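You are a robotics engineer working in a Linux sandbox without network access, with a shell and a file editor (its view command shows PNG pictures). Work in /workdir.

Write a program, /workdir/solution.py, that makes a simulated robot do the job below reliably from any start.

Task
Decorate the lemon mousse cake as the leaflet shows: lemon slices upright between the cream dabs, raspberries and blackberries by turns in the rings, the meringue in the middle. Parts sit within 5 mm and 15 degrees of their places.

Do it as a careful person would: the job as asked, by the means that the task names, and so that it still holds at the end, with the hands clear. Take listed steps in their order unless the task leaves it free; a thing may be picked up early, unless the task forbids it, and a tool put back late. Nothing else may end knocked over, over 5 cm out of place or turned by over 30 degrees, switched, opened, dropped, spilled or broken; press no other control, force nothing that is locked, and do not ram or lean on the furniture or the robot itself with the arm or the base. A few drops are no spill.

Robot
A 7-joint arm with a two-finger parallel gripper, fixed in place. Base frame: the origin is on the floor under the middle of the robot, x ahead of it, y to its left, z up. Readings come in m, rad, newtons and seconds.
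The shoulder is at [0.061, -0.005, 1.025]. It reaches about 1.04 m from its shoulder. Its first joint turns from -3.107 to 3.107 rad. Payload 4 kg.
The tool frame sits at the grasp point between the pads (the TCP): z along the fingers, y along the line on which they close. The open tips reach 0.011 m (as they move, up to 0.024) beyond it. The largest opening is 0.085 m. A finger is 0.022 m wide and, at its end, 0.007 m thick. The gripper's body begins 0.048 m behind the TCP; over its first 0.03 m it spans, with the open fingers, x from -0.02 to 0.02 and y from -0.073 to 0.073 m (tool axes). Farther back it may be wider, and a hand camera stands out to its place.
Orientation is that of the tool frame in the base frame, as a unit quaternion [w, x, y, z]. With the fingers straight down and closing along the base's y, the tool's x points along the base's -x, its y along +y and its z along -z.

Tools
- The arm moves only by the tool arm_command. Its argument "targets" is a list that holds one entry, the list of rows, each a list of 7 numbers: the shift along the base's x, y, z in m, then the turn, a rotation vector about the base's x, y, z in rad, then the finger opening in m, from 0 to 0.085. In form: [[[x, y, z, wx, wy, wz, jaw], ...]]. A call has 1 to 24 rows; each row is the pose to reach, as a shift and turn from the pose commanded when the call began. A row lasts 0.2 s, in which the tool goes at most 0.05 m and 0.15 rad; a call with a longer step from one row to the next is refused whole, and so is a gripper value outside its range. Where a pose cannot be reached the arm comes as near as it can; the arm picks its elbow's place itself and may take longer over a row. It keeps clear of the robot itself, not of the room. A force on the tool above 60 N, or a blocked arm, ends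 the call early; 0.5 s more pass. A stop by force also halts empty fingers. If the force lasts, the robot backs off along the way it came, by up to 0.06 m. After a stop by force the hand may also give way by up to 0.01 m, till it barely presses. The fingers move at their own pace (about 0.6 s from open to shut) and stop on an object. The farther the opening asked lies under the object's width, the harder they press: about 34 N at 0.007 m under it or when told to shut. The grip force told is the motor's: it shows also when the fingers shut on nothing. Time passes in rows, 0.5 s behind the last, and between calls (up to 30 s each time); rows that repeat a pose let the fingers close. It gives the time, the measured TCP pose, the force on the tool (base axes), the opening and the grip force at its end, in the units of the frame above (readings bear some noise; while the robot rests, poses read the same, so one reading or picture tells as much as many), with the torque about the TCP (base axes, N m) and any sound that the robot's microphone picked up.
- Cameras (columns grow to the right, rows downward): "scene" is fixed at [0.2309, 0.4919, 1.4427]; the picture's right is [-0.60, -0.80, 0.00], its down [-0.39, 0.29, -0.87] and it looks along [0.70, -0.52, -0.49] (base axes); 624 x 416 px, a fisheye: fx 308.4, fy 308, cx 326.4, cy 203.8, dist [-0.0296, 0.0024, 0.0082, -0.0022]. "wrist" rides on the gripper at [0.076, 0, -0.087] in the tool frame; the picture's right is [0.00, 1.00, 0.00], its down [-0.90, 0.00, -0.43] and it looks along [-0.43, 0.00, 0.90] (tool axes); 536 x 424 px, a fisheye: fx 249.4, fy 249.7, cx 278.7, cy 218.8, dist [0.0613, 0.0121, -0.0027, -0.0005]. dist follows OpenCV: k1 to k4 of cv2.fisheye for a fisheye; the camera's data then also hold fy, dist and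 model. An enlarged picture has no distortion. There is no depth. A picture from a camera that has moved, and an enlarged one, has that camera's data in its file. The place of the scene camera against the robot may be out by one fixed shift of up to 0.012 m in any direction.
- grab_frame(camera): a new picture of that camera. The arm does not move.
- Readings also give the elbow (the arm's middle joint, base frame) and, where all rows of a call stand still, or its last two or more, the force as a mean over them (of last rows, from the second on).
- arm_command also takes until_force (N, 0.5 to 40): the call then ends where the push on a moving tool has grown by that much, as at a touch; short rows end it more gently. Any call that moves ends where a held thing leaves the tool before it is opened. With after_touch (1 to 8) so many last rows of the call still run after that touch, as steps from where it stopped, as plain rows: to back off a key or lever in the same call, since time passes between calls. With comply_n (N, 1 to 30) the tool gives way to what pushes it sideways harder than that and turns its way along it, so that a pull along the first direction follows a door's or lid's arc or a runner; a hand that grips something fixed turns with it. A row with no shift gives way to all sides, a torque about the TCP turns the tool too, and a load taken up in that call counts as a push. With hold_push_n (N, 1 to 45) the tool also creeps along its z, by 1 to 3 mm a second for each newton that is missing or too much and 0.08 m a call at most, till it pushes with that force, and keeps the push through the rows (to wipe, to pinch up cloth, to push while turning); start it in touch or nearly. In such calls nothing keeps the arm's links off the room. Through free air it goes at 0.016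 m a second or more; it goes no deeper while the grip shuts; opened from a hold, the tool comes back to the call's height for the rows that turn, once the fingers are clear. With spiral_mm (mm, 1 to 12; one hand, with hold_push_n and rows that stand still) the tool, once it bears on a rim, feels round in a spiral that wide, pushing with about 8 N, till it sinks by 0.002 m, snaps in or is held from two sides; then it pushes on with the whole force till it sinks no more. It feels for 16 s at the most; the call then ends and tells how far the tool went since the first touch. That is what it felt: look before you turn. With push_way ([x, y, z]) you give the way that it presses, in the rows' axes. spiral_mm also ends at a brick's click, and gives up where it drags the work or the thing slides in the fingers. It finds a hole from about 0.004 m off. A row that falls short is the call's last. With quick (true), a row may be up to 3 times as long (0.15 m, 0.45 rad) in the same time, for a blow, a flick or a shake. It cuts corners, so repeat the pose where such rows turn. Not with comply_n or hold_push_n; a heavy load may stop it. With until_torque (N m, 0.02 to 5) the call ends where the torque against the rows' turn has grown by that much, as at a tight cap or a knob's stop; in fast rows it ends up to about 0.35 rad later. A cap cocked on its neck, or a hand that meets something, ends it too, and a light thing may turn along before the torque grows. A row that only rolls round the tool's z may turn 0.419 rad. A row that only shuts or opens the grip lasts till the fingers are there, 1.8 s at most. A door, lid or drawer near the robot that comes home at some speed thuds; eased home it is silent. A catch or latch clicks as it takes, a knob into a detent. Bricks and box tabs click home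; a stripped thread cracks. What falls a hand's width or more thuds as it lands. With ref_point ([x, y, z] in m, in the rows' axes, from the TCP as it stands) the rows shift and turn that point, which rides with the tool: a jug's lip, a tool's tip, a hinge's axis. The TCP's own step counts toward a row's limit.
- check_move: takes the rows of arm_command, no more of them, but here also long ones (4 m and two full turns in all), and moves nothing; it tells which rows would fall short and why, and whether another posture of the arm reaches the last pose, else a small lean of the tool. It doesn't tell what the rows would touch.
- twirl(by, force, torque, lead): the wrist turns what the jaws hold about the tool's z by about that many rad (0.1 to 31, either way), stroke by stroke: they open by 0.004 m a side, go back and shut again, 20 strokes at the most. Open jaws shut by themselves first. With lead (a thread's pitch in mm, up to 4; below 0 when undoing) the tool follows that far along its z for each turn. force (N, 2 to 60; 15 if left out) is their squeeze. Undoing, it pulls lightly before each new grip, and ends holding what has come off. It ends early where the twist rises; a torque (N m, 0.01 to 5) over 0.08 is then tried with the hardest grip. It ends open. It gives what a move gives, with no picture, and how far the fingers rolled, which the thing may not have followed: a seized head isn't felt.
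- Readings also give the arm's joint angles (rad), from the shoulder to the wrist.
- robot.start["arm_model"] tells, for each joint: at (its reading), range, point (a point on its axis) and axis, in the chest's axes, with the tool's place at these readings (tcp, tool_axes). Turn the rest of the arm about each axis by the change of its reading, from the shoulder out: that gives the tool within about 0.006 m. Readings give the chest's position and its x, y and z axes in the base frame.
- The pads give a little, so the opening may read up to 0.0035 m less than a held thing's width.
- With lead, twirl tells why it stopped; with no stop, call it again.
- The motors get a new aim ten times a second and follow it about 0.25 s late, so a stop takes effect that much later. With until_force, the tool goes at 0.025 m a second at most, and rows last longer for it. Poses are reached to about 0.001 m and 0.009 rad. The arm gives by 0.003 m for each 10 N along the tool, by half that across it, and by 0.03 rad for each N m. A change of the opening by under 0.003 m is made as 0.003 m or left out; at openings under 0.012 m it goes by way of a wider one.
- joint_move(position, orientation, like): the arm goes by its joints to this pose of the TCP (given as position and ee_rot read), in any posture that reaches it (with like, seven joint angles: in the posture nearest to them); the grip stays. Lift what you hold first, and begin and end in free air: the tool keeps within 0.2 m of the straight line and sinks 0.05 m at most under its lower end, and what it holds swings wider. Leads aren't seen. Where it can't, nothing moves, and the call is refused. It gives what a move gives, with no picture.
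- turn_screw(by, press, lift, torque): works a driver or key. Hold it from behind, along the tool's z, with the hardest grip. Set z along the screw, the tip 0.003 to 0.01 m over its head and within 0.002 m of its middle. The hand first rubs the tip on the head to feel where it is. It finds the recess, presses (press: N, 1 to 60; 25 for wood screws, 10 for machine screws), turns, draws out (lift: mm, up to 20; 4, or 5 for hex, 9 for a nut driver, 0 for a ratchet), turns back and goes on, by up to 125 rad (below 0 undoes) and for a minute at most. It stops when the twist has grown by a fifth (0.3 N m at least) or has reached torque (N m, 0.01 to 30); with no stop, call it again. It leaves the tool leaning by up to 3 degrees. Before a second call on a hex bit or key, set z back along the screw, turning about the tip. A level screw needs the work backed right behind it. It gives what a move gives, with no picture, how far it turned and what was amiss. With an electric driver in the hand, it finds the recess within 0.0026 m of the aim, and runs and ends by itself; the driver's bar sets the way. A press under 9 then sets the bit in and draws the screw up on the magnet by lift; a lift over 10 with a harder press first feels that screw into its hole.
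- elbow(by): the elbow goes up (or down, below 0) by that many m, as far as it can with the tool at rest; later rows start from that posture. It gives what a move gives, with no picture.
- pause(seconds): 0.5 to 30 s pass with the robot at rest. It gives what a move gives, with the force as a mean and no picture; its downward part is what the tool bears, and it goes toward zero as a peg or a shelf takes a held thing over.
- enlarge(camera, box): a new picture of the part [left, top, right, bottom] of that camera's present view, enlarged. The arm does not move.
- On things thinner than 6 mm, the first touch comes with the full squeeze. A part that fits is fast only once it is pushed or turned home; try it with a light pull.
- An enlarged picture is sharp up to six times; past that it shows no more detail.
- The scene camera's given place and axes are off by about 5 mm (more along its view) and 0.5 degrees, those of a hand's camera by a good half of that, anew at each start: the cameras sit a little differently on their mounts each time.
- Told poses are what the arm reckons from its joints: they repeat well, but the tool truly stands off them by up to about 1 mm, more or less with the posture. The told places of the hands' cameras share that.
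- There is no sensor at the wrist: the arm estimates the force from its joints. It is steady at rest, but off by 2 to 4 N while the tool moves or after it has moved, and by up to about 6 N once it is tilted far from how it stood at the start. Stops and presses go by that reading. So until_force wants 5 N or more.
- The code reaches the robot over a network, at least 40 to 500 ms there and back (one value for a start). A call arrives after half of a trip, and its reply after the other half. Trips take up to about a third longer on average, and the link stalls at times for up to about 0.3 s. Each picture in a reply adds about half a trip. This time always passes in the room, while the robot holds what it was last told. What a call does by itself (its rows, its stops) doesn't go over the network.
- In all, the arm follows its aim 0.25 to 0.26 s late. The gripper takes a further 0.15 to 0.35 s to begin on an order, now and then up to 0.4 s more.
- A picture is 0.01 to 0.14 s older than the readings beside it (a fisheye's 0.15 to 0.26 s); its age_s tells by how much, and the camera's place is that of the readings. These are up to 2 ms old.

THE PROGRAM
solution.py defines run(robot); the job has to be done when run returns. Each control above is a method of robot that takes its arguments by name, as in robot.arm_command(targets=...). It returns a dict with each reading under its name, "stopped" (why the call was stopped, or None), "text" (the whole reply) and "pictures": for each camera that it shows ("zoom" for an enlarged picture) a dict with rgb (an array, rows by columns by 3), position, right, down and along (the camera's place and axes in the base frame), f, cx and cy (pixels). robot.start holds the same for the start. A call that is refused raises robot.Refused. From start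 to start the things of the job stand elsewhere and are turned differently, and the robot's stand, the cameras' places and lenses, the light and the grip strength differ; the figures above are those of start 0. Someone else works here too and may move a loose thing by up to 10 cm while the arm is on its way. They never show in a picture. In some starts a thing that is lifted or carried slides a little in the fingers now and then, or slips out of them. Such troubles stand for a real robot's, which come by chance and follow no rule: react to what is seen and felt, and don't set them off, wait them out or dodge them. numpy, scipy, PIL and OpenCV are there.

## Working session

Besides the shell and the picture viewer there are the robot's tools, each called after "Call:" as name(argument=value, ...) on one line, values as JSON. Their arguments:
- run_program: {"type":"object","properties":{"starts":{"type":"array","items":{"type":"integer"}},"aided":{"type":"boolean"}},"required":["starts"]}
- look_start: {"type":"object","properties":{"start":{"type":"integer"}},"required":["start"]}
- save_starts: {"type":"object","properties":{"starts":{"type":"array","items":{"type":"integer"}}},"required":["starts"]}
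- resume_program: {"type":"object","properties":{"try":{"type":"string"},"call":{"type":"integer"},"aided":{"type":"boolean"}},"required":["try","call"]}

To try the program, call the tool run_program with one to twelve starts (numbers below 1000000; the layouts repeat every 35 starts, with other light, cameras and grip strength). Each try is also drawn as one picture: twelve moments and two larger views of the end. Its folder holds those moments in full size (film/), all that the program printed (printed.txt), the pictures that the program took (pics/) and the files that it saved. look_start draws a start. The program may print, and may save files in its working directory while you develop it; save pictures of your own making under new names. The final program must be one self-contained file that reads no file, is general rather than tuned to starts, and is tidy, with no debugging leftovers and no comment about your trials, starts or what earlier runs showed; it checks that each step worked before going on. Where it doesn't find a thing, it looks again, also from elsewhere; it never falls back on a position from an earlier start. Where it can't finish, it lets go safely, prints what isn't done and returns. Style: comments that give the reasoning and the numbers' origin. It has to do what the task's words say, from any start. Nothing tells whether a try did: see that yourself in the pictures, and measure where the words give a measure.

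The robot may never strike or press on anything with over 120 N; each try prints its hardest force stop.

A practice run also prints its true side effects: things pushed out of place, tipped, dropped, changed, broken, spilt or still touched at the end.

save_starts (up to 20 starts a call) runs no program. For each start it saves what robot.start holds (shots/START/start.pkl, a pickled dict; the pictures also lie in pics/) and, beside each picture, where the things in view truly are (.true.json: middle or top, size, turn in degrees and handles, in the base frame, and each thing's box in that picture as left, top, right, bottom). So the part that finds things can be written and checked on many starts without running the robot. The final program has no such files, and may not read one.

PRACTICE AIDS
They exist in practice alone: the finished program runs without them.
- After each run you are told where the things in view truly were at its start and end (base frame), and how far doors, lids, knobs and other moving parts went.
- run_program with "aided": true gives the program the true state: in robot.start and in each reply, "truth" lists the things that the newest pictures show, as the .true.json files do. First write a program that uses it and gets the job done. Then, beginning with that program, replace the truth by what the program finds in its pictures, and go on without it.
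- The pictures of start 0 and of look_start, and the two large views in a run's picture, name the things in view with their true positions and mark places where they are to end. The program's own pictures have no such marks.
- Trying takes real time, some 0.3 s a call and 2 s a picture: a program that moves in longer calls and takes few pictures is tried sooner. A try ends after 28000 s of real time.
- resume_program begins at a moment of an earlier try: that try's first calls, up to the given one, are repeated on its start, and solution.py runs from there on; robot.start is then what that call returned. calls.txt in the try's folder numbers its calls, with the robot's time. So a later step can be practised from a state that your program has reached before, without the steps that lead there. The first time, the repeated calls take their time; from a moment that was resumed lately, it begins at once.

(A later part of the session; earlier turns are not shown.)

```bash
cd /workdir/dev && cat src/30_view.py src/40_edges.py src/50_cake.py
```

```text
# ------------------------------------------------------------------ pictures

class View:
    """One picture of the hand camera, with the geometry to measure in it."""

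    def __init__(self, picture, camera, opening):
        self.rgb = np.asarray(picture["rgb"], np.float32)
        self.camera, self.opening = camera, opening
        self.told = Pose(np.array(picture["position"], float), Rotation.from_matrix(
            np.column_stack([picture[k] for k in ("right", "down", "along")])).as_matrix())
        self.focal = np.array([picture["f"], picture.get("fy", picture["f"])], float)
        self.centre = np.array([picture["cx"], picture["cy"]]) - 0.5  # told from the corner
        self.size = np.array(self.rgb.shape[1::-1])
        self.bend = None
        if picture.get("model") == "fisheye":
            theta = np.linspace(0, 1.6, 801)
            self.bend = theta, theta * np.polyval([*picture["dist"][::-1], 1], theta ** 2)

    @property
    def tool(self):
        return self.told * self.camera.told_mount.inverse()

    @property
    def eye(self):
        return self.tool * self.camera.mount

    def project(self, points):
        v = self.eye.inverse()(points)
        if self.bend is None:
            return v[..., :2] / np.maximum(v[..., 2:], 1e-3) * self.focal + self.centre
        off = np.maximum(np.linalg.norm(v[..., :2], axis=-1, keepdims=True), 1e-9)
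        radius = np.interp(np.arctan2(off, v[..., 2:]), *self.bend)
        return v[..., :2] / off * radius * self.focal + self.centre

    def rays(self, pixels):
        v = (pixels - self.centre) / self.focal
        radius = np.maximum(np.linalg.norm(v, axis=-1, keepdims=True), 1e-9)
        theta = np.arctan(radius) if self.bend is None else np.interp(radius, *self.bend[::-1])
        return np.concatenate([v / radius * np.sin(theta), np.cos(theta)], -1) @ self.eye.R.T

    def on_level(self, pixels, z):
        """Where the pixels' rays come down to height z."""
        rays = self.rays(pixels)
        return self.eye.p + rays * (z - self.eye.p[2]) / np.minimum(rays[..., 2:], -1e-3)

    def scale(self, point):
        """Pixels for each metre at that point."""
        step = 0.001 * self.eye.R[:, 0]
        return np.linalg.norm(self.project(point + step) - self.project(point)) / 0.001

    @staticmethod
    def sample(image, pixels):
        """The image's values at these pixels, 0 outside it."""
        grid = np.asarray(pixels, np.float32)
        rows = grid.reshape(-1, *grid.shape[-2:]) if grid.ndim > 1 else grid.reshape(1, 1, 2)
        values = cv2.remap(image, rows, None, cv2.INTER_LINEAR)
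        return values.reshape(grid.shape[:-1] + image.shape[2:])

    @cached_property
    def free(self):
        """1 where the picture shows the room: not the hand, not the fisheye's black corners."""
        mask = np.ones(self.rgb.shape[:2], np.uint8)
        for box in finger_boxes(self.opening) + BULK[:2]:
            pixels = self.project(self.tool(box_points(*box)))
            cv2.fillConvexPoly(mask, cv2.convexHull(np.int32(pixels.round())), 0)
        if self.bend is not None:
            v, u = np.indices(mask.shape)
            mask[np.hypot(u - self.centre[0], v - self.centre[1]) > 1.12 * self.focal[0]] = 0
        return cv2.erode(mask, np.ones((5, 5)), borderValue=0).astype(np.float32)

    def shows(self, points):
        return self.sample(self.free, self.project(points)) > 0.99

    @cached_property
    def log(self):
        """Logarithms of red, green and blue: their differences hardly change with the light."""
        return np.log(cv2.GaussianBlur(self.rgb, (0, 0), 0.7) / self.camera.white + 8)

    @cached_property
    def yellow(self):
        """About 0.8 on glaze and rind, 0.3 on wood, 0.1 on cream, 0 on white things."""
        return 1 - np.exp(np.minimum(self.log[..., 2] - self.log[..., 1], 0))

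    @cached_property
    def warm(self):
        """Red over blue: about 0.5 on wood and on the meringue, 0 on white things."""
        return self.log[..., 0] - self.log[..., 2]

    @cached_property
    def purple(self):
        """Lack of green: 0.4 and more on both kinds of berry, about 0 or less on all else."""
        return (self.log[..., 0] + self.log[..., 2]) / 2 - self.log[..., 1]


class Camera:
    """The hand camera. Its true mount differs from the told one and is measured at the start."""

    def __init__(self, robot, arm):
        self.robot, self.arm = robot, arm
        self.readings = []
        self.white = np.ones(3, np.float32)
        self.lens = self.view(robot.start["pictures"]["wrist"])
        self.mount = self.told_mount

    def view(self, picture):
        view = View(picture, self, self.arm.width)
        # The tool's pose is read with more noise than the camera's, so their relation is averaged.
        self.readings.append(self.arm.pose.inverse() * view.told)
        self.told_mount = Pose(np.mean([m.p for m in self.readings], 0), Rotation.from_matrix(
            np.array([m.R for m in self.readings])).mean().as_matrix())
        return view

    def frame(self):
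        return self.view(self.robot.grab_frame(camera="wrist")["pictures"]["wrist"])

    def zoom(self, point, radius):
        """An enlarged picture of what lies within radius of the point."""
        lens = self.lens
        lens.told = self.arm.pose * self.told_mount
        pixels = lens.project(point + radius * np.vstack([lens.eye.R.T[:2], -lens.eye.R.T[:2]]))
        half = min(np.ptp(pixels, axis=0).max(), lens.size.min()) / 2
        middle = np.clip(lens.project(point), half, lens.size - half)
        box = [int(v) for v in (*(middle - half), *(middle + half))]
        return self.view(self.robot.enlarge(camera="wrist", box=box)["pictures"]["zoom"])


# ------------------------------------------------------------------ fitting outlines

def hull_outline(view, points, spacing):
    """Points along the outline of a convex body in this view, and their outward normals."""
    order = cv2.convexHull(np.float32(view.project(points)), returnPoints=False)[:, 0]
    corners = points[np.r_[order, order[0]]]
    pixels = view.project(corners)
    run = np.r_[0, np.cumsum(np.linalg.norm(np.diff(pixels, axis=0), axis=1))]
    step = spacing * view.scale(points.mean(0))
    at = np.arange(step / 2, run[-1], step)
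    side = np.searchsorted(run, at) - 1
    along = corners[side + 1] - corners[side]
    outline = corners[side] + along * ((at - run[side]) / np.diff(run)[side])[:, None]
    normals = unit(np.cross(along, outline - view.eye.p))
    outward = np.sign(np.sum(normals * (outline - points.mean(0)), 1))
    return outline, normals * outward[:, None]


def tube_outline(view, middle, radius, thickness, count, side):
    """The outer (side 1) or inner (side -1) outline of a level ring of round section."""
    spokes = level(around(count))
    line = middle + radius * spokes
    normals = side * unit(np.cross(line - view.eye.p, np.cross(UP, spokes)))
    return line + thickness * normals, normals


def find_edges(view, image, points, normals, reach):
    """Along each normal: how far off the image falls most steeply, and by how much.

    In an image of several channels a change of any sign counts.
    """
    pixel = 1 / view.scale(points.mean(0))
    reach = max(reach, 2 * pixel)
    step = max(pixel / 2, reach / 16)
    blur = max(1.2 * pixel, reach / 8) / step
    count = int(reach / step + 2 * blur)
    offsets = np.arange(-count, count + 1) * step
    pixels = view.project(points[:, None] + offsets[:, None] * normals[:, None])
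    slope = ndimage.gaussian_filter1d(view.sample(image, pixels), blur, 1, 1, mode="nearest")
    slope = -slope if image.ndim == 2 else np.linalg.norm(slope, axis=2)
    # Of two like edges the nearer one wins.
    best = np.argmax((slope * (1 - 0.4 * (offsets / offsets[-1]) ** 2))[:, 1:-1], 1) + 1
    before, peak, after = (slope[np.arange(len(best)), best + k] for k in (-1, 0, 1))
    shift = np.clip((before - after) / np.minimum(2 * (before - 2 * peak + after), -1e-9), -1, 1)
    return offsets[best] + step * shift, peak * blur * np.sqrt(2 * np.pi)


def lever_rows(points, normals, origin):
    """How far each point goes along its normal for a shift and a turn about origin."""
    return np.hstack([normals, np.cross(points - origin, normals)])


def robust_step(rows, offsets, weights, noise, freedom):
    """Least squares that lose interest in offsets far beyond noise.

    freedom is how far each unknown is expected to be off; 0 holds it fixed.
    """
    scaled, step = rows * freedom, np.zeros(rows.shape[1])
    for width in (8, 4, 2, 1, 1, 1):
        w = weights / (1 + ((offsets - scaled @ step) / (width * noise)) ** 2) ** 2 / noise ** 2
        step = np.linalg.solve(scaled.T * w @ scaled + np.eye(len(step)), scaled.T * w @ offsets)
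    return step * freedom


# ------------------------------------------------------------------ the cake

# The cake's frame has its origin in the middle of the glaze and its x along a slice's slot.
# The sizes were measured in hand-camera pictures from several sides.
CAKE_RADIUS, CAKE_HEIGHT, PLATE_RADIUS = 0.100, 0.078, 0.1165
RING_ORBIT, RING_RADIUS, CENTRE_RING_RADIUS, CREAM_RADIUS = 0.076, 0.0144, 0.0204, 0.0033
SLOT_ORBIT, DAB_HEIGHT = 0.067, 0.010
RINGS = ([(np.zeros(3), CENTRE_RING_RADIUS)]
         + [(RING_ORBIT * level(a + np.pi / 6), RING_RADIUS) for a in around(6)])


def cake_edges(view, cake, reach):
    """The glaze's edges at the rim and the cream rings: points, normals, offsets, weights."""
    parts = [tube_outline(view, cake(-0.0013 * UP), CAKE_RADIUS, 0, 120, 1)]
    for middle, radius in RINGS:
        for side in (1, -1):
            points, normals = tube_outline(view, cake(middle + 0.0027 * UP), radius,
                                           CREAM_RADIUS, 36, side)
            parts.append((points, -normals))
    points, normals = map(np.vstack, zip(*parts))
    shown = view.shows(points)
    if shown.sum() < 60:
        raise Trouble("the cake is not in view")
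    points, normals = points[shown], normals[shown]
    offsets, fall = find_edges(view, view.yellow, points, normals, reach)
    return points, normals, offsets, 1.0 * (fall > 0.15)


def fit_cake(view, cake, reaches=(0.006, 0.004, 0.002, 0.002), rise=0.0):
    """The cake's pose near this guess, or None. Its height may change by about rise."""
    noise = 0.0003 + 0.3 / view.scale(cake.p)
    try:
        for reach in reaches:
            points, normals, offsets, weights = cake_edges(view, cake, reach)
            cake = cake.nudged(robust_step(lever_rows(points, normals, cake.p), offsets, weights,
                                           noise, np.array([0.01, 0.01, rise, 0, 0, 0.1])))
        _, _, offsets, weights = cake_edges(view, cake, 0.003)
    except Trouble:
        return None
    # Glare and the parts on the cake hide up to half of the edges; a wrong pose meets a fifth.
    fit_cake.quality = np.mean(weights * (np.abs(offsets) < 2 * noise))
    return cake if fit_cake.quality > 0.4 else None


def circle_through(points):
    """Middle and radius of the circle on which most of these points lie."""
    def circle(some):
        x, y, c = np.linalg.lstsq(np.c_[2 * some, np.ones(len(some))], np.sum(some ** 2, 1))[0]
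        return np.array([x, y]), np.sqrt(max(c + x * x + y * y, 1e-9))

    def near(middle, radius):
        return np.abs(np.linalg.norm(points - middle, axis=1) - radius) < 0.012 * np.ptp(points)

    points, random = points - (mean := points.mean(0)), np.random.default_rng(0)
    on = max((near(*circle(random.choice(points, 3))) for _ in range(150)), key=np.sum)
    middle, radius = circle(points[on])
    return middle + mean, radius


def find_cake(view):
    """A big yellow disc with the pattern of cream rings; its size tells how far down it is."""
    for threshold in (0.55, 0.65, 0.45):
        mask = np.uint8((view.yellow > threshold) * view.free)
        contours = cv2.findContours(mask, cv2.RETR_EXTERNAL, cv2.CHAIN_APPROX_NONE)[0]
        for contour in sorted((c for c in contours if len(c) > 150), key=len, reverse=True)[:3]:
            rim = view.on_level(contour[:, 0], view.eye.p[2] - 1) - view.eye.p
            middle, radius = circle_through(rim[:, :2])
            top = view.eye.p + np.r_[middle, -1] * CAKE_RADIUS / radius
            if not 0.12 < view.eye.p[2] - top[2] < 0.6:
                continue
            spokes = level(around(24))
            cream = np.vstack([m + r * spokes + 0.004 * UP for m, r in RINGS[1:]])
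            glaze = np.vstack([m + 0.4 * r * spokes for m, r in RINGS[1:]])

            def contrast(cake):
                return (view.sample(view.yellow, view.project(cake(glaze))).sum()
                        - view.sample(view.yellow, view.project(cake(cream))).sum())

            guess = max((Pose(top, turn(yaw * UP)) for yaw in around(40) / 6), key=contrast)
            cake = fit_cake(view, guess, rise=0.01)
            if cake is not None:
                return cake
    return None


def fingertip_outline(view):
    """Points and normals round the pads: 22 mm wide, 7 mm thick, with corners rounded by 5 mm."""
    tip, arc = tip_depth(view.opening), np.linspace(0, np.pi / 2, 7)
    corner = np.c_[0.006 + 0.005 * np.cos(arc), tip - 0.005 + 0.005 * np.sin(arc)]
    face = np.vstack([corner, [0.011, tip - 0.037]])
    face = np.vstack([face, face * [-1, 1]])
    parts = []
    for side in (1, -1):
        pad = np.vstack([np.insert(face, 1, side * (view.opening / 2 + y), 1)
                         for y in (0.0002, 0.0072)])
        points, normals = hull_outline(view, view.tool(pad), 0.001)
        # Only towards the gap and the tip is there no finger behind the pad.
        clear = ((side * normals @ view.tool.R[:, 1] < 0.3)
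                 & (view.tool.inverse()(points)[:, 2] > tip - 0.022))
        parts.append((points[clear], normals[clear]))
    return map(np.vstack, zip(*parts))


def fingertip_edges(view, reach):
    """The pads' outlines as the picture has them. In red, all behind them is brighter than they."""
    points, normals = fingertip_outline(view)
    offsets, rise = find_edges(view, -view.log[..., 0], points, normals, reach)
    return points, normals, offsets, 1.0 * (rise > 0.15)


def fingertip_shift(view):
    """The shift of the camera in the tool frame, up to 15 mm, that best explains the pads."""
    points, normals = fingertip_outline(view)
    shifts = np.array(list(product(np.arange(-15, 16) * 0.001, repeat=3)))
    points = points - (shifts @ view.tool.R.T)[:, None]
    red = cv2.GaussianBlur(view.log[..., 0], (0, 0), 0.0003 * view.scale(view.tool.p))
    outside, inside = (view.sample(red, view.project(points + by * normals))
                       for by in (0.0005, -0.0005))
    return shifts[np.argmax(np.clip(outside - inside, -0.3, 0.3).sum(1))]


def calibrate(camera, cake_views, finger_view):
    """Fits the camera's mount and the cake together, and returns the cake.

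    The cake, seen from several sides, tells how the camera is turned. The fingertips tell
    where it sits, to a quarter of a millimetre. The mount is told to about 3 mm and 0.3 degrees.
    """
    camera.mount = camera.told_mount
    camera.mount = camera.mount.shifted(fingertip_shift(finger_view))
    cake, again = map(find_cake, cake_views)
    # The camera's turn puts the two up to 8 mm apart; more means that the cake has been moved.
    if cake is None or again is None or gap(cake.p, again.p) > 0.015:
        raise Trouble("the cake is not where it was")
    freedom = np.array([0.01, 0.01, 0.01, 0, 0, 0.1] + [0.004] * 3 + [0.006] * 3)
    for reach in (0.008, 0.005, 0.003, 0.002, 0.002, 0.0015):
        rows, offsets, weights = [], [], []
        for view in cake_views + [finger_view]:
            on_hand = view is finger_view
            points, normals, offset, weight = (fingertip_edges(view, 0.0015) if on_hand
                                               else cake_edges(view, cake, reach))
            by_eye = -lever_rows(points, normals, view.eye.p)
            rows.append(np.hstack([lever_rows(points, normals, cake.p) * (not on_hand),
                                   by_eye[:, :3] @ view.tool.R, by_eye[:, 3:] @ view.tool.R]))
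            offsets.append(offset)
            # The pads' edges are some ten times truer than those of piped cream.
            weights.append(weight * (100 if on_hand else 1))
        step = robust_step(np.vstack(rows), np.concatenate(offsets), np.concatenate(weights),
                           0.0004, freedom)
        cake, camera.mount = cake.nudged(step[:6]), camera.mount.nudged(step[6:])
    checks = [fit_cake(view, cake) for view in cake_views]
    _, _, offset, weight = fingertip_edges(finger_view, 0.0015)
    if (any(check is None or gap(check.p, cake.p) > 0.001 for check in checks)
            or np.mean(weight * (np.abs(offset) < 0.0003)) < 0.6):  # a true fit meets 0.9
        raise Trouble("the camera's mount could not be measured")
    # The top of the cream rings is as good as white, which gives the colour cast.
    tops = cake(np.vstack([m + r * level(around(24)) + 0.006 * UP for m, r in RINGS]))
    cream = np.median(np.vstack([view.sample(view.rgb, view.project(tops))[view.shows(tops)]
                                 for view in cake_views]), 0)
    camera.white = cream / cream.mean()
    return cake
```

```bash
cd /workdir/dev && cat src/60_parts.py src/65_faces.py
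```

```text
# ------------------------------------------------------------------ the parts

def turned_body(*profile):
    """Points on a round body from (height, radius) pairs in mm."""
    return np.vstack([r * level(around(24)) + h * UP for h, r in profile]) / 1000


def half_disc(length, thickness, height):
    arc = np.linspace(0, np.pi, 25)
    return np.vstack([np.c_[length / 2 * np.cos(arc), np.full(25, y), height * np.sin(arc)]
                      for y in (-thickness / 2, thickness / 2)])


DROPS = (0.0015, 0.0025, 0.0035)  # heights to let go from: the arm's own errors reach 1 mm


@dataclass(eq=False)
class Grip:
    """A way to close the fingers on a part. The openings follow from its width there."""
    width: float
    waist: float  # the height on the part's axis at which the pads bear
    bites: tuple  # how far the tips may reach past that point, best first
    presses: tuple  # how far under the width to ask for, in turn, until the part is felt
    alongs: tuple = (0, 0.003, -0.003)  # how far from the pads' middle the point may lie
    turns: tuple = ((0, 0, 0),)  # turns of the part that bring the closing line to y
    fall: float = DROPS[-1]  # the greatest height from which it may be let go over the table
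    cost: float = 0.0

    @property
    def wide(self):
        """To go round the part: it is measured to 2 mm, and the arm strays by 1 mm."""
        return self.width + 0.011

    @property
    def free(self):
        """To let go: the fingers stop up to 1 mm off, and the pads spring back."""
        return self.width + (0.0065 if self.width > 0.01 else 0.009)

    @property
    def near(self):
        """Just clear of it. Changes under 3 mm and openings under 12 mm are not made as asked."""
        return max(self.width + 0.003, 0.016)


@dataclass(eq=False)
class Kind:
    """A kind of part. Its frame has the origin in the middle of its foot and z upwards."""
    name: str
    body: np.ndarray  # points whose hull is its outline
    grips: tuple

    @property
    def middle(self):
        return 0.45 * self.body[:, 2].max() * UP


def mm(*lengths):
    return tuple(length / 1000 for length in lengths)


# The shapes were measured in hand-camera pictures from several sides. The pads bear on the
# widest part of the round things, and on a slice above the rack's pockets and the cream.
BERRY = turned_body((30, 8.3), (80, 9), (200, 9.6), (350, 9.8), (500, 9.6), (650, 9), (800, 7.7),
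                    (920, 5.4), (990, 3.7))  # heights in thousandths of the whole
GENTLY = mm(0.1, 0.2, 0.3, 0.3, 0.4, 0.4, 0.5, 0.5, 0.6, 0.6)  # 1 mm under gives 20 N
FIRMLY = mm(0.4, 0.4, 0.6, 0.8, 1.1, 1.5, 2.0, 2.5, 3.0)
RASPBERRY = Kind("raspberry", BERRY * [1, 1, 0.021], (Grip(0.0196, 0.008, mm(3, 2, 1), GENTLY),))
BLACKBERRY = Kind("blackberry", BERRY * [1, 1, 0.025], (Grip(0.0196, 0.009, mm(3, 2, 1), GENTLY),))
MERINGUE = Kind("meringue", turned_body((0, 14.2), (3, 15.1), (9, 15.2), (20, 10.3), (32, 0.6)),
                (Grip(0.0302, 0.008, mm(1.5, 0.5), FIRMLY),))
QUARTER = np.pi / 2
SLICE = Kind("lemon slice", half_disc(0.050, 0.005, 0.025), (
    Grip(0.005, 0.019, mm(5, 3, 1, -1.5), FIRMLY),  # by its faces
    # One that lies flat is taken by its two ends with the pads' corners, and tipped upright.
    # The pads then reach 12 mm and more below its foot, so it has to fall that far.
    Grip(0.050, 0.0005, mm(4, 2, 1, -1.5), FIRMLY, mm(0, 6, -6, 9.6, -9.6), ((0, 0, QUARTER),),
         fall=0.016, cost=0.5),
    # If its ends cannot be got at, it is first moved elsewhere by its foot and its top.
    Grip(0.025, 0.0125, mm(4, 3, 2), FIRMLY, mm(0, 6, -6),
         ((QUARTER, 0, 0), (-QUARTER, 0, 0)), cost=0.5)))


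@dataclass(eq=False)
class Part:
    kind: Kind
    pose: Pose
    grip: Grip = None  # if it is held

    @property
    def middle(self):
        return self.pose(self.kind.middle)

    @property
    def axis(self):
        return self.pose.R[:, 2]

    @property
    def tilt(self):
        return angle_between(self.axis, UP)

    @property
    def upright(self):
        return self.tilt < 0.01

    @property
    def points(self):
        return self.pose(self.kind.body)

    def moved(self, by):
        return Part(self.kind, by * self.pose)


# The parts as they are to stand, in the cake's frame and in the order of the leaflet's steps.
PLACES = ([Part(MERINGUE, Pose(np.zeros(3), np.eye(3)))]
          + [Part(SLICE, Pose(SLOT_ORBIT * level(way), turn(way * UP))) for way in around(6)]
          + [Part(RASPBERRY, Pose(middle, np.eye(3))) for middle, _ in RINGS[1::2]]
          + [Part(BLACKBERRY, Pose(middle, np.eye(3))) for middle, _ in RINGS[2::2]])


def apart(a, b):
    return np.linalg.norm(a.middle - b.middle)


def times(part, parts):
    """How many of the parts lie at about the same place as this one."""
    return sum(apart(part, other) < 0.02 for other in parts)


def sits(part, goal):
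    """Whether the part is within the task's 5 mm and 15 degrees, less the errors of measuring."""
    askew = abs(part.pose.R[:, 0] @ goal.pose.R[:, 1]) if part.kind is SLICE else 0
    return part.kind is goal.kind and part.upright and apart(part, goal) < 0.0038 and askew < 0.2


def colour_mask(view, kind):
    """The pixels that have this kind's colour."""
    if kind is SLICE:
        return view.yellow > 0.38
    if kind is MERINGUE:
        return (view.warm > 0.18) & (view.purple < 0.05) & (view.yellow < 0.5)
    red = (view.purple > 0.18) & (view.warm > 0.6)
    if kind is RASPBERRY:
        return red
    # A blackberry's shaded side is hardly purple, so being dark counts too.
    green = view.log[..., 1]
    dark = np.clip(np.median(green[view.free > 0]) - green, 0, 1.6)
    return (view.purple + 0.05 * dark > 0.11) & ~ndimage.binary_dilation(red, iterations=3)


def blobs(view, mask, near, bridge, least, speck=0.0012):
    """The mask's patches as arrays of pixels. Sizes are in m, as they show at the point near."""
    scale = view.scale(near)
    mask = np.uint8(mask * view.free)
    speck = max(1, int(speck * scale))
    mask = cv2.morphologyEx(mask, cv2.MORPH_OPEN, np.ones((speck, speck)))
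    joined = cv2.distanceTransform(1 - mask, cv2.DIST_L2, 3) <= bridge / 2 * scale
    count, labels = cv2.connectedComponents(np.uint8(joined))
    v, u = np.nonzero(mask)
    patches = (np.c_[u, v][labels[v, u] == k] for k in range(1, count))
    return [patch for patch in patches if len(patch) > (least * scale) ** 2]


def tangent_planes(view, pixels):
    """Planes through the camera that touch a patch all round, as rows of normal and distance.

    Where the hand or the picture's border cuts the patch there is no plane.
    """
    corners = cv2.convexHull(pixels.astype(np.int32))[:, 0]
    rays = view.rays(corners)
    middle = unit(rays.mean(0))
    right = unit(np.cross(view.eye.R[:, 1], middle))
    ways = level(around(32)) @ np.array([right, np.cross(middle, right), middle])
    reach = rays / (rays @ middle)[:, None] @ ways.T
    normals = unit(ways - reach.max(0)[:, None] * middle)
    whole = view.sample(cv2.erode(view.free, np.ones((5, 5))), corners[reach.argmax(0)]) > 0.99
    return np.c_[normals, normals @ view.eye.p][whole]


def patch_planes(view, part):
    """The tangent planes of the patch of the part's colour that lies where the part is thought."""
    mask, speck = colour_mask(view, part.kind), 0.0012
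    if part.kind is MERINGUE:
        # Glare on the glaze has its colour too, but lies beyond a seam of shadow; and where
        # cream and glaze blur into each other, there are thin lines of it.
        size = int(0.005 * view.scale(part.middle)) | 1
        seam = cv2.morphologyEx(view.log[..., 0].copy(), cv2.MORPH_BLACKHAT, np.ones((size, size)))
        mask, speck = mask & (seam < 0.14), 0.004
    # A highlight may cut a slice's rind in two, some 10 mm apart; the next slice is 26 mm off.
    patches = blobs(view, mask, part.middle, 0.015 if part.kind is SLICE else 0.002, 0.008, speck)
    expected = view.project(part.middle)
    patch = min(patches, key=lambda p: np.linalg.norm(p.mean(0) - expected), default=None)
    if patch is None or np.linalg.norm(patch.mean(0) - expected) > 0.025 * view.scale(part.middle):
        raise Trouble(f"the {part.kind.name} is not where it was")
    return tangent_planes(view, patch)


def edge_planes(view, part, reach):
    """Tangent planes from the changes of colour near the part's expected outline."""
    points, normals = hull_outline(view, part.points, 0.002)
    # Brightness counts little, or the part's shadow would be taken for the part.
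    colour = np.dstack([view.warm, view.yellow, 0.25 * view.log[..., 1]])
    offsets, change = find_edges(view, colour, points, normals, reach)
    planes = np.c_[normals, np.sum(points * normals, 1) + offsets]
    return planes[view.shows(points) & (change > 0.05)]


def plane_offsets(planes, part):
    """For each plane: the part's point nearest to it, and how far outside that it lies."""
    points = part.points
    touching = points[np.argmax(points @ planes[:, :3].T, 0)]
    return touching, planes[:, 3] - np.sum(touching * planes[:, :3], 1)


def fit_planes(planes, part, shift, twist):
    """The part moved into the planes, and the typical misfit. shift and twist are its freedom."""
    for _ in range(5):
        touching, offsets = plane_offsets(planes, part)
        # The last unknown is by how much the patches are too big or too small all round.
        rows = np.c_[lever_rows(touching, planes[:, :3], part.pose.p), np.ones(len(planes))]
        step = robust_step(rows, offsets, 1.0, 0.0006, np.r_[shift, twist, 0.0001])
        part = Part(part.kind, part.pose.nudged(step[:6]))
    offsets = plane_offsets(planes, part)[1] - step[6]
    return part, np.sqrt(np.mean(np.minimum(offsets ** 2, 0.002 ** 2)))


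def tilted(tilt, way):
    """A part's axes when it is tipped by tilt about its x, which points towards heading way."""
    return turn(way * UP) @ turn(tilt * level(0.0))


@lru_cache
def attitudes(kind):
    """A berry may have any lean. A meringue that does not stand lies on its cone."""
    tilts = range(110, 151, 10) if kind is MERINGUE else range(0, 121, 10)
    return np.array([tilted(np.radians(tilt), way) for tilt in tilts for way in around(36)])


def search_planes(planes, kind):
    """The pose, of all that the part may have, that fits the planes best, and its misfit."""
    normals, axes = planes[:, :3], attitudes(kind)
    rest = planes[:, 3] - np.array([(normals @ R @ kind.body.T).max(1) for R in axes])
    places = rest @ np.linalg.pinv(normals).T
    misfit = np.abs(rest - places @ normals.T).mean(1)
    return min((fit_planes(planes, Part(kind, Pose(places[k], axes[k])), [0.01] * 3, [0.2] * 3)
                for k in np.argsort(misfit)[:40:4]), key=lambda fit: fit[1])


# ------------------------------------------------------------------ a slice's face

# On the glaze a slice is yellow on yellow, but its face has pale lines: five segments of flesh
# are parted by spokes 2 mm wide and bounded by pith from 21 to 23.5 mm off the foot's middle.
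SEGMENT, SPOKE, PITH = np.pi / 5, 0.002, (0.02125, 0.02375)
FACE_MIDDLE = 0.011 * UP


@lru_cache
def face_borders():
    """Points on the borders of the pale lines, and the normals that point into these lines."""
    def ray(angle):
        return np.array([np.cos(angle), 0, np.sin(angle)])

    pairs = [(r * ray(a) - SPOKE / 2 * ray(a + side), ray(a + side))
             for a in SEGMENT * np.arange(1, 5) for side in (np.pi / 2, -np.pi / 2)
             for r in np.arange(0.007, 0.020, 0.002)]
    pairs += [(r * ray(a), side * ray(a)) for r, side in zip(PITH, (1, -1))
              for a in SEGMENT * (np.arange(5)[:, None] + [0.2, 0.4, 0.6, 0.8]).ravel()]
    return tuple(map(np.array, zip(*pairs)))


def shown_face(view, part):
    """The borders on the face that is turned to the camera, and which of them show."""
    facing = unit(view.eye.p - part.middle) @ part.pose.R[:, 1]
    points, inward = face_borders()
    points = part.pose(points + [0, np.copysign(0.0025, facing), 0])
    # At under 15 degrees the lines run into one another.
    return points, inward @ part.pose.R.T, view.shows(points) & (abs(facing) > 0.26)


def face_likeness(view, part, shifts=np.zeros(3)):
    """The correlation of picture and pattern, with the slice shifted by each of these shifts."""
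    points, inward, shown = shown_face(view, part)
    upper = shown & (face_borders()[0][:, 2] > 0.008)  # the foot is often hidden
    points = points + shifts[..., None, :]
    pale, yellow = (view.sample(view.yellow, view.project(points + by * inward))[..., upper]
                    for by in (0.001, -0.001))
    contrast = yellow - pale
    spread = np.sum(contrast ** 2 + 0.05 ** 2, -1) * max(upper.sum(), 60)
    return contrast.sum(-1) / np.sqrt(spread + 1e-9)


def face_edges(view, part, reach):
    """The borders as the picture has them: points, normals, offsets, weights."""
    points, inward, shown = shown_face(view, part)
    normals = unit(np.cross(np.cross(inward, part.pose.R[:, 1]), points - view.eye.p))
    normals *= np.sign(np.sum(normals * inward, 1))[:, None]
    offsets, fall = find_edges(view, view.yellow, points, normals, reach)
    return points, normals, offsets, 1.0 * shown * (fall > 0.08)


def fit_face(views, part, shift=(0.003,) * 3, twist=(0.1,) * 3):
    """The slice moved onto its lines, and how many points on their borders it meets."""
    for reach in (0.0015, 0.001, 0.001, 0.0007):
        points, normals, offsets, weights = map(np.concatenate, zip(
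            *(face_edges(view, part, reach) for view in views)))
        step = robust_step(lever_rows(points, normals, part.pose.p), offsets, weights, 0.0002,
                           np.r_[shift, twist])
        part = Part(SLICE, part.pose.nudged(step))
    edges = [face_edges(view, part, 0.0007) for view in views]
    return part, sum(weights @ np.exp(-(offsets / 0.00025) ** 2) for *_, offsets, weights in edges)


@lru_cache
def face_templates():
    """The lines as they look from all sides, 1 mm to a pixel, and the slice's axes for each.

    The axes are given in a frame whose z is the line of sight.
    """
    ticks = (np.arange(102) - 50.5) * 0.0005
    grid = np.stack(np.meshgrid(ticks, ticks), -1)
    flat = turn(np.pi / 2 * level(0.0))
    axes = np.array([turn(slant * level(way)) @ turn(spin * UP) @ flat
                     for slant, ways in ((0, 1), (0.45, 4), (0.7, 6), (0.9, 9), (1.07, 12), (1.2, 14))
                     for way in around(ways) / 2 for spin in around(30)])
    templates = []
    for R in axes:
        x, z = (grid @ np.linalg.inv(R[:2, ::2]).T + FACE_MIDDLE[::2]).T.swapaxes(1, 2)
        r, off = np.hypot(x, z), (np.arctan2(z, x) / SEGMENT + 0.5) % 1 - 0.5
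        face = (r < PITH[1]) & (z > 0.003)
        pale = (r > PITH[0]) | (r * np.abs(off) * SEGMENT < SPOKE / 2)
        template = cv2.resize((pale - pale[face].mean()) * face, (51, 51), interpolation=cv2.INTER_AREA)
        templates.append(unit(cv2.GaussianBlur(template, (0, 0), 0.6).ravel()))
    return np.float32(templates), axes


def pale_lines(view, near):
    """How much less yellow each pixel is than what lies within 2 mm on both sides of it."""
    size = int(0.004 * view.scale(near)) | 1
    around_it = cv2.morphologyEx(view.yellow, cv2.MORPH_CLOSE,
                                 cv2.getStructuringElement(cv2.MORPH_ELLIPSE, (size, size)))
    return np.clip(around_it - view.yellow - 0.05, 0, 0.25) * view.free


def match_face(view, lines, near):
    """The slices that would best explain the pale lines within 15 mm of a point."""
    sight = unit(near - view.eye.p)
    right = unit(np.cross(view.eye.R[:, 1], sight))
    frame = Pose(near, np.column_stack([right, np.cross(sight, right), sight]))
    ticks = np.arange(-40, 41) * 0.001
    grid = frame(np.stack(np.meshgrid(ticks, ticks, 0), -1)[:, :, 0])
    patch = view.sample(cv2.GaussianBlur(lines, (0, 0), 0.0005 * view.scale(near)), view.project(grid))
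    templates, axes = face_templates()
    scores = np.lib.stride_tricks.sliding_window_view(patch, (51, 51)).reshape(31 * 31, -1) @ templates.T
    found = []
    for k in np.argsort(-scores.max(0))[:2]:
        middle = grid[25:-25, 25:-25].reshape(-1, 3)[scores[:, k].argmax()]
        # The picture does not tell whether the face slants away from the camera or towards it.
        for R in (axes[k], np.diag([1, 1, -1]) @ axes[k] @ np.diag([1, -1, 1])):
            R = frame.R @ R
            face = FACE_MIDDLE + [0, -np.copysign(0.0025, sight @ R[:, 1]), 0]
            found.append(Part(SLICE, Pose(middle - R @ face, R)))
    return found


def triangulate(views, view, part):
    """One view hardly tells the distance: slides the slice along it till the others agree."""
    part = fit_face([view], part)[0]
    depths = np.arange(-30, 31) * 0.0005
    shifts = np.outer(depths, unit(part.pose.p - view.eye.p))
    likeness = np.array([face_likeness(other, part, shifts) for other in views])
    best = np.argmax(np.sum(likeness * (likeness > 0.6), 0) - 10 * np.abs(depths))
    return fit_face(views, Part(SLICE, part.pose.shifted(shifts[best])))


def best_face(views, guesses, floor):
    """Of the guesses, each made in one view, the one that the views bear out best, or None."""
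    for _ in range(2):  # the first round may get no further than to catch the lines in one view
        fits = []
        for view, guess in guesses:
            first = fit_face([view], guess)[0].pose
            # The pattern repeats from segment to segment, so the guess may be one of them off.
            fits += [triangulate(views, view, Part(SLICE, Pose(first.p, first.R @ turn([0, by, 0]))))
                     for by in (0, SEGMENT, -SEGMENT)]
        _, part = cheapest((-met, part) for part, met in fits
                           if np.min(part.points[:, 2] - floor(part.points)) > -0.005)
        likeness = [face_likeness(view, part) if part else 0 for view in views]
        if max(likeness) < 0.7:  # a true face gives 0.8 to 0.98
            return None
        guesses = [(views[np.argmax(likeness)], part)]
    say('   face', part.pose.p, round(np.degrees(part.tilt)), np.array(likeness), err(part))  #DBG
    return part


def find_slices(views, centre, radius, floor, expected=()):
    """All slices within radius of centre whose faces show; the expected ones are tried first.

    floor gives the height of what is under some points.
    """
    lines = [pale_lines(view, centre) for view in views]
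    found = []

    def accept(guesses):
        part = best_face(views, guesses, floor)
        if part is None or any(apart(part, other) < 0.0045 for other in found):
            return False
        found.append(part)
        for view, image in zip(views, lines):
            outline = cv2.convexHull(np.int32(view.project(part.points)))
            cv2.fillConvexPoly(image, outline, 0)
            cv2.polylines(image, [outline], True, 0, int(0.004 * view.scale(centre)))
        return True

    for part in expected:
        accept([(view, part) for view in views])
    rim = centre + radius * level(around(24))
    unsearched = [cv2.fillConvexPoly(np.zeros_like(view.free), np.int32(view.project(rim)), 1)
                  for view in views]
    for _ in range(10):
        peaks = [cv2.minMaxLoc(cv2.GaussianBlur(image, (0, 0), 0.006 * view.scale(centre)) * mask)
                 for view, image, mask in zip(views, lines, unsearched)]
        k = np.argmax([peak[1] for peak in peaks])
        view, density, pixel = views[k], peaks[k][1], peaks[k][3]
        if density < 0.015:  # a face gives 0.03 to 0.08
            break
        guesses = match_face(view, lines[k], view.on_level(np.array(pixel), centre[2]))
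        if not accept([(view, guess) for guess in guesses]):
            cv2.circle(unsearched[k], pixel, int(0.015 * view.scale(centre)), 0, -1)
    return found
```

```bash
cd /workdir/dev && cat src/70_table.py
```

```text
# ------------------------------------------------------------------ the table

BOARD, RACK = (0.190, 0.110), (0.190, 0.080)
SHELF = 0.008  # the board's top and the floor of the rack's pockets, over the table
CELL = 0.003
ROUGH = 0.018  # how far a guess from one distant view may be off; the slices stand 31 mm apart


def disc(diameter):
    cells = int(diameter / CELL) | 1
    return cv2.getStructuringElement(cv2.MORPH_ELLIPSE, (cells, cells))


def slab(pose, size, grow=0.0):
    """The corners of a board or rack whose frame lies in the middle of its underside."""
    x, y = size[0] / 2 + grow, size[1] / 2 + grow
    return pose(np.array([[a, b, z] for z in (0, SHELF)
                          for a, b in ((x, y), (-x, y), (-x, -y), (x, -y))]))


def corner_distance(u, v):
    """The distance from the quarter plane where u and v are below 0; within it, it is negative."""
    return np.hypot(np.maximum(u, 0), np.maximum(v, 0)) + np.minimum(np.maximum(u, v), 0)


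def fit_slab(view, pose, size):
    """The board or rack moved onto the edges between white and wood that the view shows."""
    for reach in (0.008, 0.005, 0.003):
        points, normals = hull_outline(view, slab(pose, size), 0.004)
        offsets, fall = find_edges(view, -view.warm, points, normals, reach)
        pose = pose.nudged(robust_step(
            lever_rows(points, normals, pose.p), offsets, view.shows(points) * (fall > 0.1),
            0.001, np.array([0.01, 0.01, 0, 0, 0, 0.1])))
    return pose


class TablePlan:
    """A picture redrawn as a plan of the table top round the cake, its cells sorted by colour."""

    def __init__(self, view, cake):
        self.view, self.z = view, cake.p[2] - CAKE_HEIGHT
        self.middle = cake.p - CAKE_HEIGHT * UP
        ticks = np.arange(-220, 221) * CELL
        x, y = np.meshgrid(cake.p[0] + ticks, cake.p[1] + ticks)
        self.points = np.dstack([x, y, np.full_like(x, self.z)])
        pixels = view.project(self.points + SHELF / 2 * UP)
        spokes = level(around(36))
        self.cake = self.behind(cake(np.vstack([(PLATE_RADIUS + 0.005) * spokes - 0.068 * UP,
                                                (CAKE_RADIUS + 0.003) * spokes,
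                                                0.092 * spokes + 0.025 * UP])))
        seen = (view.sample(view.free, pixels) > 0.99) & ~self.cake
        warm, yellow, purple, light = (view.sample(image, pixels) for image in (
            view.warm, view.yellow, view.purple, view.log[..., 1].copy()))
        # Most of what lies round the cake is bare wood. The floor is wood too, but far darker.
        bare = seen & (gap(self.points, cake.p) < 0.4) & (warm > 0.2)
        if not bare.any():
            raise Trouble("the table is not in view")
        plain = seen & (light > np.median(light[bare]) - 0.6) & (purple < 0.1)
        self.white = plain & (warm < 0.35 * np.median(warm[bare]))
        self.yellow = seen & (yellow > 0.45)
        self.wood = plain & ~self.white & ~self.yellow

    def cells(self, points):
        return np.int32(np.round((points - self.points[0, 0])[..., :2] / CELL))

    def behind(self, points):
        """The cells that a convex body covers in the picture."""
        mask = np.zeros(self.points.shape[:2], np.uint8)
        shadow = self.view.on_level(self.view.project(points), self.z + SHELF / 2)
        return cv2.fillConvexPoly(mask, cv2.convexHull(self.cells(shadow)), 1) > 0

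    def find_slab(self, size):
        """A rectangle of this size that is white within and wood without, on all four sides."""
        signed = np.float32(self.white) - self.wood
        middle = (len(signed) // 2,) * 2
        best, pose = 0.3, None
        for yaw in around(72)[:36]:
            spin = cv2.getRotationMatrix2D(middle, np.degrees(yaw), 1)
            turned = cv2.warpAffine(signed, spin, signed.shape)
            sides = []
            for axis, across, along in ((1, *size), (0, *size[::-1])):
                window = (3, int(along / CELL))
                band = cv2.blur(turned, window if axis else window[::-1])
                for sign in (1, -1):
                    inner, outer = (sign * round(across / 2 / CELL + k) for k in (-2.5, 2.5))
                    sides.append((np.roll(band, inner, axis) - np.roll(band, outer, axis)) / 2)
            _, score, _, cell = cv2.minMaxLoc(np.min(sides, 0) + 0.1 * (np.mean(sides, 0) - 1))
            if score > best:
                cell = cv2.invertAffineTransform(spin) @ [*cell, 1]
                best, pose = score, Pose(self.points[0, 0] + [*cell * CELL, 0], turn(yaw * UP))
        return pose and fit_slab(self.view, pose, size)

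    def find_leaflet(self, taken, shoulder):
        """The foot of a big white sheet with yellow pictures: its middle, with y to the back."""
        sheet = cv2.morphologyEx(np.uint8((self.white | self.yellow) & ~taken), cv2.MORPH_CLOSE,
                                 disc(0.015))
        sheet = cv2.morphologyEx(np.uint8(ndimage.binary_fill_holes(sheet)), cv2.MORPH_OPEN, disc(0.02))
        count, labels = cv2.connectedComponents(sheet)
        white, yellow = (np.bincount(labels[mask], minlength=count) * CELL ** 2
                         for mask in (self.white, self.yellow))
        prints = np.minimum(white / 4, yellow)[1:]
        if count < 2 or prints.max() < 0.002:
            return None
        outline = cv2.findContours(np.uint8(labels == 1 + prints.argmax()), cv2.RETR_EXTERNAL,
                                   cv2.CHAIN_APPROX_NONE)[0][0]
        u, v = cv2.approxPolyDP(outline, 0.015 / CELL, True)[:, 0].T
        corners = self.points[v, u]
        # The foot is 0.42 m long and faces the robot; other white things may adjoin the sheet.
        sides = [(a, b) for a, b in zip(corners, np.roll(corners, 1, 0))
                 if 0.3 < gap(a, b) < 0.46 and abs(unit(b - a) @ unit(a + b - 2 * shoulder)) < 0.5]
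        return cheapest((gap((a + b) / 2, self.middle), Pose((a + b) / 2, turn(
            heading((b - a) * np.cross(b - a, a - shoulder)[2]) * UP))) for a, b in sides)[1]

    def open_top(self, taken):
        """The cells where parts may lie: the wood and all that it surrounds, such as the board."""
        top = cv2.morphologyEx(np.uint8(self.wood | taken), cv2.MORPH_OPEN, disc(0.02))
        labels = cv2.connectedComponents(top)[1]
        top = np.uint8(labels == labels[len(labels) // 2, len(labels) // 2])
        return ndimage.binary_fill_holes(cv2.morphologyEx(top, cv2.MORPH_CLOSE, disc(0.05)))


class World:
    """What is known of the things on the table."""

    def __init__(self, cake, shoulder):
        self.cake, self.shoulder = cake, shoulder
        self.board = self.rack = self.leaflet = None
        self.loose = []   # the parts that are not placed; each look from above begins anew
        self.strays = []  # those that such a look may miss: on the cake, or just set down
        self.placed = []  # the PLACES that have been seen filled
        self.spots = np.zeros((0, 3))  # bare table to set a part down on
        self.plan = self.top = None    # the last TablePlan, and its cells where parts may lie

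    @property
    def table(self):
        return self.cake.p[2] - CAKE_HEIGHT

    @property
    def decoration(self):
        return [place.moved(self.cake) for place in self.placed]

    def floor(self, points):
        return np.where(gap(points, self.cake.p) < CAKE_RADIUS - 0.004, self.cake.p[2], self.table)

    def on_cake(self, part):
        return part.middle[2] > self.cake.p[2]

    def on_top(self, point):
        """Whether the point is over the table, rather than over the floor or the leaflet."""
        u, v = np.clip(self.plan.cells(point), 0, len(self.top) - 1)
        return self.top[v, u]

    def is_placed(self, part):
        return any(part.kind is other.kind and apart(part, other) < 0.012
                   for other in self.decoration)

    def forget(self, part, within=0.004):
        """Takes the part off the lists, with all others that lie within that distance of it."""
        for parts in (self.loose, self.strays):
            parts[:] = [other for other in parts
                        if other.kind is not part.kind or gap(part.middle, other.middle) > within]

    def note(self, parts):
        """Enters parts that have been measured, in place of the rough guesses at them."""
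        for part in parts:
            self.forget(part, ROUGH)
        for part in parts:
            if not self.is_placed(part):
                filled = [place for place in PLACES if sits(part, place.moved(self.cake))]
                self.placed += filled
                if not filled:
                    (self.strays if self.on_cake(part) else self.loose).append(part)

    def track_cake(self, view):
        """Follows the cake in this view; tells whether it was seen."""
        cake = fit_cake(view, self.cake)
        if cake is None or gap(cake.p, self.cake.p) > 0.003:
            found = find_cake(view)
            if found is None or abs(found.p[2] - self.cake.p[2]) > 0.01:
                return False
            # The cake looks the same every 60 degrees: take it to have turned the least.
            yaw = wrap(6 * (heading(found.R[:, 0]) - heading(self.cake.R[:, 0]))) / 6
            cake = Pose(np.r_[found.p[:2], self.cake.p[2]], turn(yaw * UP) @ self.cake.R)
        self.strays = [part.moved(cake * self.cake.inverse()) if self.on_cake(part) else part
                       for part in self.strays]
        self.cake = cake
        return True

    def read_table(self, view):
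        """Takes the board, the rack, the leaflet, the loose parts and bare spots from a view."""
        plan = TablePlan(view, self.cake)
        self.board = plan.find_slab(BOARD) or self.board
        self.rack = plan.find_slab(RACK) or self.rack
        taken = plan.cake.copy()
        for pose, size in ((self.board, BOARD), (self.rack, RACK)):
            if pose:
                taken |= plan.behind(slab(pose, size, 0.006))
        self.leaflet = plan.find_leaflet(taken, self.shoulder) or self.leaflet
        top = plan.open_top(taken)
        if self.leaflet:  # the parts in its pictures are not to be had
            x, y, _ = self.leaflet.inverse()(plan.points).T.swapaxes(1, 2)
            top &= (y < 0) | (np.abs(x) > 0.21 + y)
        bare = cv2.erode(np.uint8(plan.wood & top & ~taken), disc(0.08)) > 0
        handy = np.abs(gap(plan.points, self.shoulder) - 0.52) < 0.16
        self.plan, self.top = plan, top
        self.spots = plan.points[::14, ::14][(bare & handy)[::14, ::14]]

        self.loose = []
        # From straight above, a standing slice shows little more than 6 mm by 6 mm of colour.
        for kind, least, most in ((MERINGUE, 0.015, 0.045), (SLICE, 0.006, 0.07),
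                                  (RASPBERRY, 0.008, 0.045), (BLACKBERRY, 0.008, 0.045)):
            mask = colour_mask(view, kind)
            if kind is MERINGUE:  # it has the colour of the wood
                mask = mask & self.board_top(view)
            for patch in blobs(view, mask, plan.middle, 0, least / 2):
                part = self.guess(view, patch, kind)
                u, v = np.clip(plan.cells(view.on_level(patch.mean(0), plan.z)), 0, len(top) - 1)
                if (top[v, u] and least < np.sqrt(len(patch)) / view.scale(part.middle) < most
                        and not (kind is SLICE and plan.cake[v, u]) and not self.is_placed(part)):
                    self.loose.append(part)

    def guess(self, view, patch, kind):
        """A rough pose for the part that a patch shows: upright, along the patch's length."""
        points = view.on_level(patch, self.cake.p[2] + 0.012)
        if gap(points.mean(0), self.cake.p) > CAKE_RADIUS:
            points = view.on_level(patch, self.table + SHELF / 2 + kind.middle[2])
        length = np.linalg.eigh(np.cov(points.T))[1][:, 2]
        return Part(kind, Pose(points.mean(0) - kind.middle, turn(heading(length) * UP)))

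    def changes(self, before, after, kind):
        """Guesses at a part wherever two views from about the same place differ."""
        if np.linalg.norm(before.eye.p - after.eye.p) > 0.01:
            return []
        v, u = np.indices(after.free.shape)
        pixels = before.project(after.on_level(np.dstack([u, v]), self.table + CAKE_HEIGHT / 2))
        old = before.sample(before.log, pixels)
        new = after.log - np.median((after.log - old)[after.free > 0], 0)
        # The views match to a pixel, and their grain stays under 0.08.
        near = np.ones((3, 3))
        change = np.maximum(new - cv2.dilate(old, near), cv2.erode(old, near) - new).max(2)
        mask = (change > 0.1) & (before.sample(before.free, pixels) > 0.99)
        guesses = (self.guess(after, patch, kind)
                   for patch in blobs(after, mask, self.cake.p, 0.012, 0.007))
        return [guess for guess in guesses if self.on_top(guess.middle)]

    def board_top(self, view):
        """The pixels that show the board's top, less a rim of 3 mm."""
        mask = np.zeros(view.free.shape, np.uint8)
        if self.board:
            corners = slab(self.board, BOARD, -0.003)[4:]
            rim = np.linspace(corners, np.roll(corners, 1, 0), 8)[::-1].swapaxes(0, 1)
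            cv2.fillPoly(mask, [np.int32(view.project(rim.reshape(-1, 3)).round())], 1)
        return mask > 0

    def blocks(self):
        """All that the hand must miss, as upright blocks with rounded corners.

        A row holds x, y, heading, half length, half width, rounding and the top's height.
        """
        cake, table = self.cake, self.table
        rows = [(*cake.p[:2], 0, 0, 0, CAKE_RADIUS, cake.p[2]),
                (*cake.p[:2], 0, 0, 0, PLATE_RADIUS, table + 0.014)]
        for middle, radius in RINGS:
            rows.append((*cake(middle)[:2], 0, 0, 0, radius + CREAM_RADIUS, cake.p[2] + 0.006))
        for way in around(6) + heading(cake.R[:, 0]):  # two rows of dabs, 19 mm apart
            rows.append((*(cake.p + SLOT_ORBIT * level(way))[:2], way, 0.012, 0.010, 0.005,
                         cake.p[2] + DAB_HEIGHT))
        for pose, size in ((self.board, BOARD), (self.rack, RACK)):
            if pose:
                rows.append((*pose.p[:2], heading(pose.R[:, 0]), size[0] / 2, size[1] / 2, 0,
                             table + SHELF))
        for x in (np.arange(6) - 2.5) * 0.031 if self.rack else ():  # its pockets, 13 by 58 mm
            rows.append((*self.rack(x * level(0.0))[:2], heading(self.rack.R[:, 0]), 0.006, 0.028,
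                         0.002, table + 2 * SHELF))
        # The leaflet, 0.42 m wide, leans back by 1 in 2 up to 0.27 m: here a flight of steps.
        for front in np.arange(0, 0.13, 0.02) if self.leaflet else ():
            rows.append((*self.leaflet(np.array([0, (front + 0.2) / 2, 0]))[:2],
                         heading(self.leaflet.R[:, 0]), 0.23, (0.2 - front) / 2, 0.003,
                         table + 2 * front + 0.04))
        for part in self.loose + self.strays + self.decoration:
            top, middle = part.points[:, 2].max(), part.middle
            if part.kind is SLICE:
                (x, y), size, angle = cv2.minAreaRect(np.float32(part.points[:, :2]))
                rows.append((x, y, np.radians(angle), size[0] / 2, size[1] / 2, 0, top))
            else:
                rows.append((*middle[:2], 0, 0, 0, gap(part.points, middle).max(), top))
        return np.array(rows)

    def clearance(self, points, blocks):
        """The least distance from the points to the blocks and the table, up to 30 mm."""
        least = min(points[:, 2].min() - self.table, 0.03)
        reach = np.hypot(blocks[:, 3], blocks[:, 4]) + blocks[:, 5] + 0.03
        outside = np.maximum(points.min(0)[:2] - blocks[:, :2], blocks[:, :2] - points.max(0)[:2])
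        for x, y, way, length, width, rounding, top in blocks[outside.max(1) < reach]:
            low = points[points[:, 2] < top + least]
            if len(low):
                dx, dy = low[:, 0] - x, low[:, 1] - y
                u = np.abs(dx * np.cos(way) + dy * np.sin(way)) - length
                v = np.abs(dy * np.cos(way) - dx * np.sin(way)) - width
                least = min(least, corner_distance(corner_distance(u, v) - rounding,
                                                   low[:, 2] - top).min())
        return least

    def stood(self, part):
        """The part upright on the table, a shelf or the cake, or None if it is far from that.

        Two views tell a height to 2 mm, and the tops are 8 mm apart. They tell a berry's lean to
        0.25 rad, but one that has fallen lies at 1.2 rad or more.
        """
        foot = part.middle - part.kind.middle
        rise = min(np.array([self.table, self.table + SHELF, self.cake.p[2]]) - foot[2], key=abs)
        if abs(rise) < (0.006 if self.on_cake(part) else 0.004) and part.tilt < 0.45:
            return Part(part.kind, Pose(foot + rise * UP, turn(heading(part.pose.R[:, 0]) * UP)))
        return None

    def slices(self, views, centre, radius, expected=()):
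        """The slices round a point, from the lines on their faces."""
        found = find_slices(views, centre, radius, self.floor, expected)
        for k, part in enumerate(found):
            if part.tilt < 0.12 and (stood := self.stood(part)):
                found[k], _ = fit_face(views, stood, (0.003, 0.003, 0), (0, 0, 0.1))
            else:  # a grip on one that lies flat needs its height over the table to 1 mm
                sunk = max(self.table - part.points[:, 2].min(), 0)
                found[k] = Part(SLICE, part.pose.shifted(sunk * UP))
            say('slice', found[k].pose.p, 'tilt', round(np.degrees(part.tilt)), found[k].upright, err(found[k]))  #DBG
        return found

    def outline(self, views, part, reach):
        """The part's tangent planes. Off the cake, only edges tell the meringue from the wood."""
        by_edges = part.kind is MERINGUE and not self.on_cake(part)
        return np.vstack([edge_planes(view, part, reach) if by_edges else patch_planes(view, part)
                          for view in views])

    def locate(self, guess, views):
        """The pose of the round part near this guess, from its outlines in two views."""
        kind = guess.kind
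        part = Part(kind, Pose(guess.middle - kind.middle, np.eye(3)))
        # The meringue's outline is much the same either way up, so it is first taken as upright:
        # if it has fallen over, that puts it 14 mm too high.
        for reach in (0.008, 0.004, 0.002) if kind is MERINGUE else ():
            planes = self.outline(views, part, reach)
            part, misfit = fit_planes(planes, part, [0.01] * 3, [0] * 3)
            if reach == 0.002: say('   upright z', (part.pose.p[2] - self.floor(part.pose.p)) * 1e3, misfit * 1e3)  #DBG
        if kind is not MERINGUE or not self.stood(part):
            for reach in (0.006, 0.003, 0.002) if kind is MERINGUE else (None,):
                planes = self.outline(views, part, reach)
                part, misfit = search_planes(planes, kind)
        say('   raw tilt', kind.name, round(np.degrees(part.tilt)), err(part))  #DBG
        if stood := self.stood(part):
            part, misfit = fit_planes(planes, stood, [0.01, 0.01, 0], [0, 0, 0])
        say('locate', kind.name, part.pose.p, 'tilt', round(np.degrees(part.tilt)), 'misfit', misfit * 1e3, len(planes), err(part))  #DBG
        # A true fit is within 0.7 mm as a rule; the meringue's patch on the cake is more ragged.
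        ragged = kind is MERINGUE and self.on_cake(part)
        if len(planes) < 30 or misfit > (0.0017 if ragged else 0.0012):
            raise Trouble(f"what lies there has not the shape of a {kind.name}")
        # Of its like turns, take the one with a level x.
        return Part(kind, Pose(part.pose.p, tilted(part.tilt, heading(part.axis) + np.pi / 2)))
```

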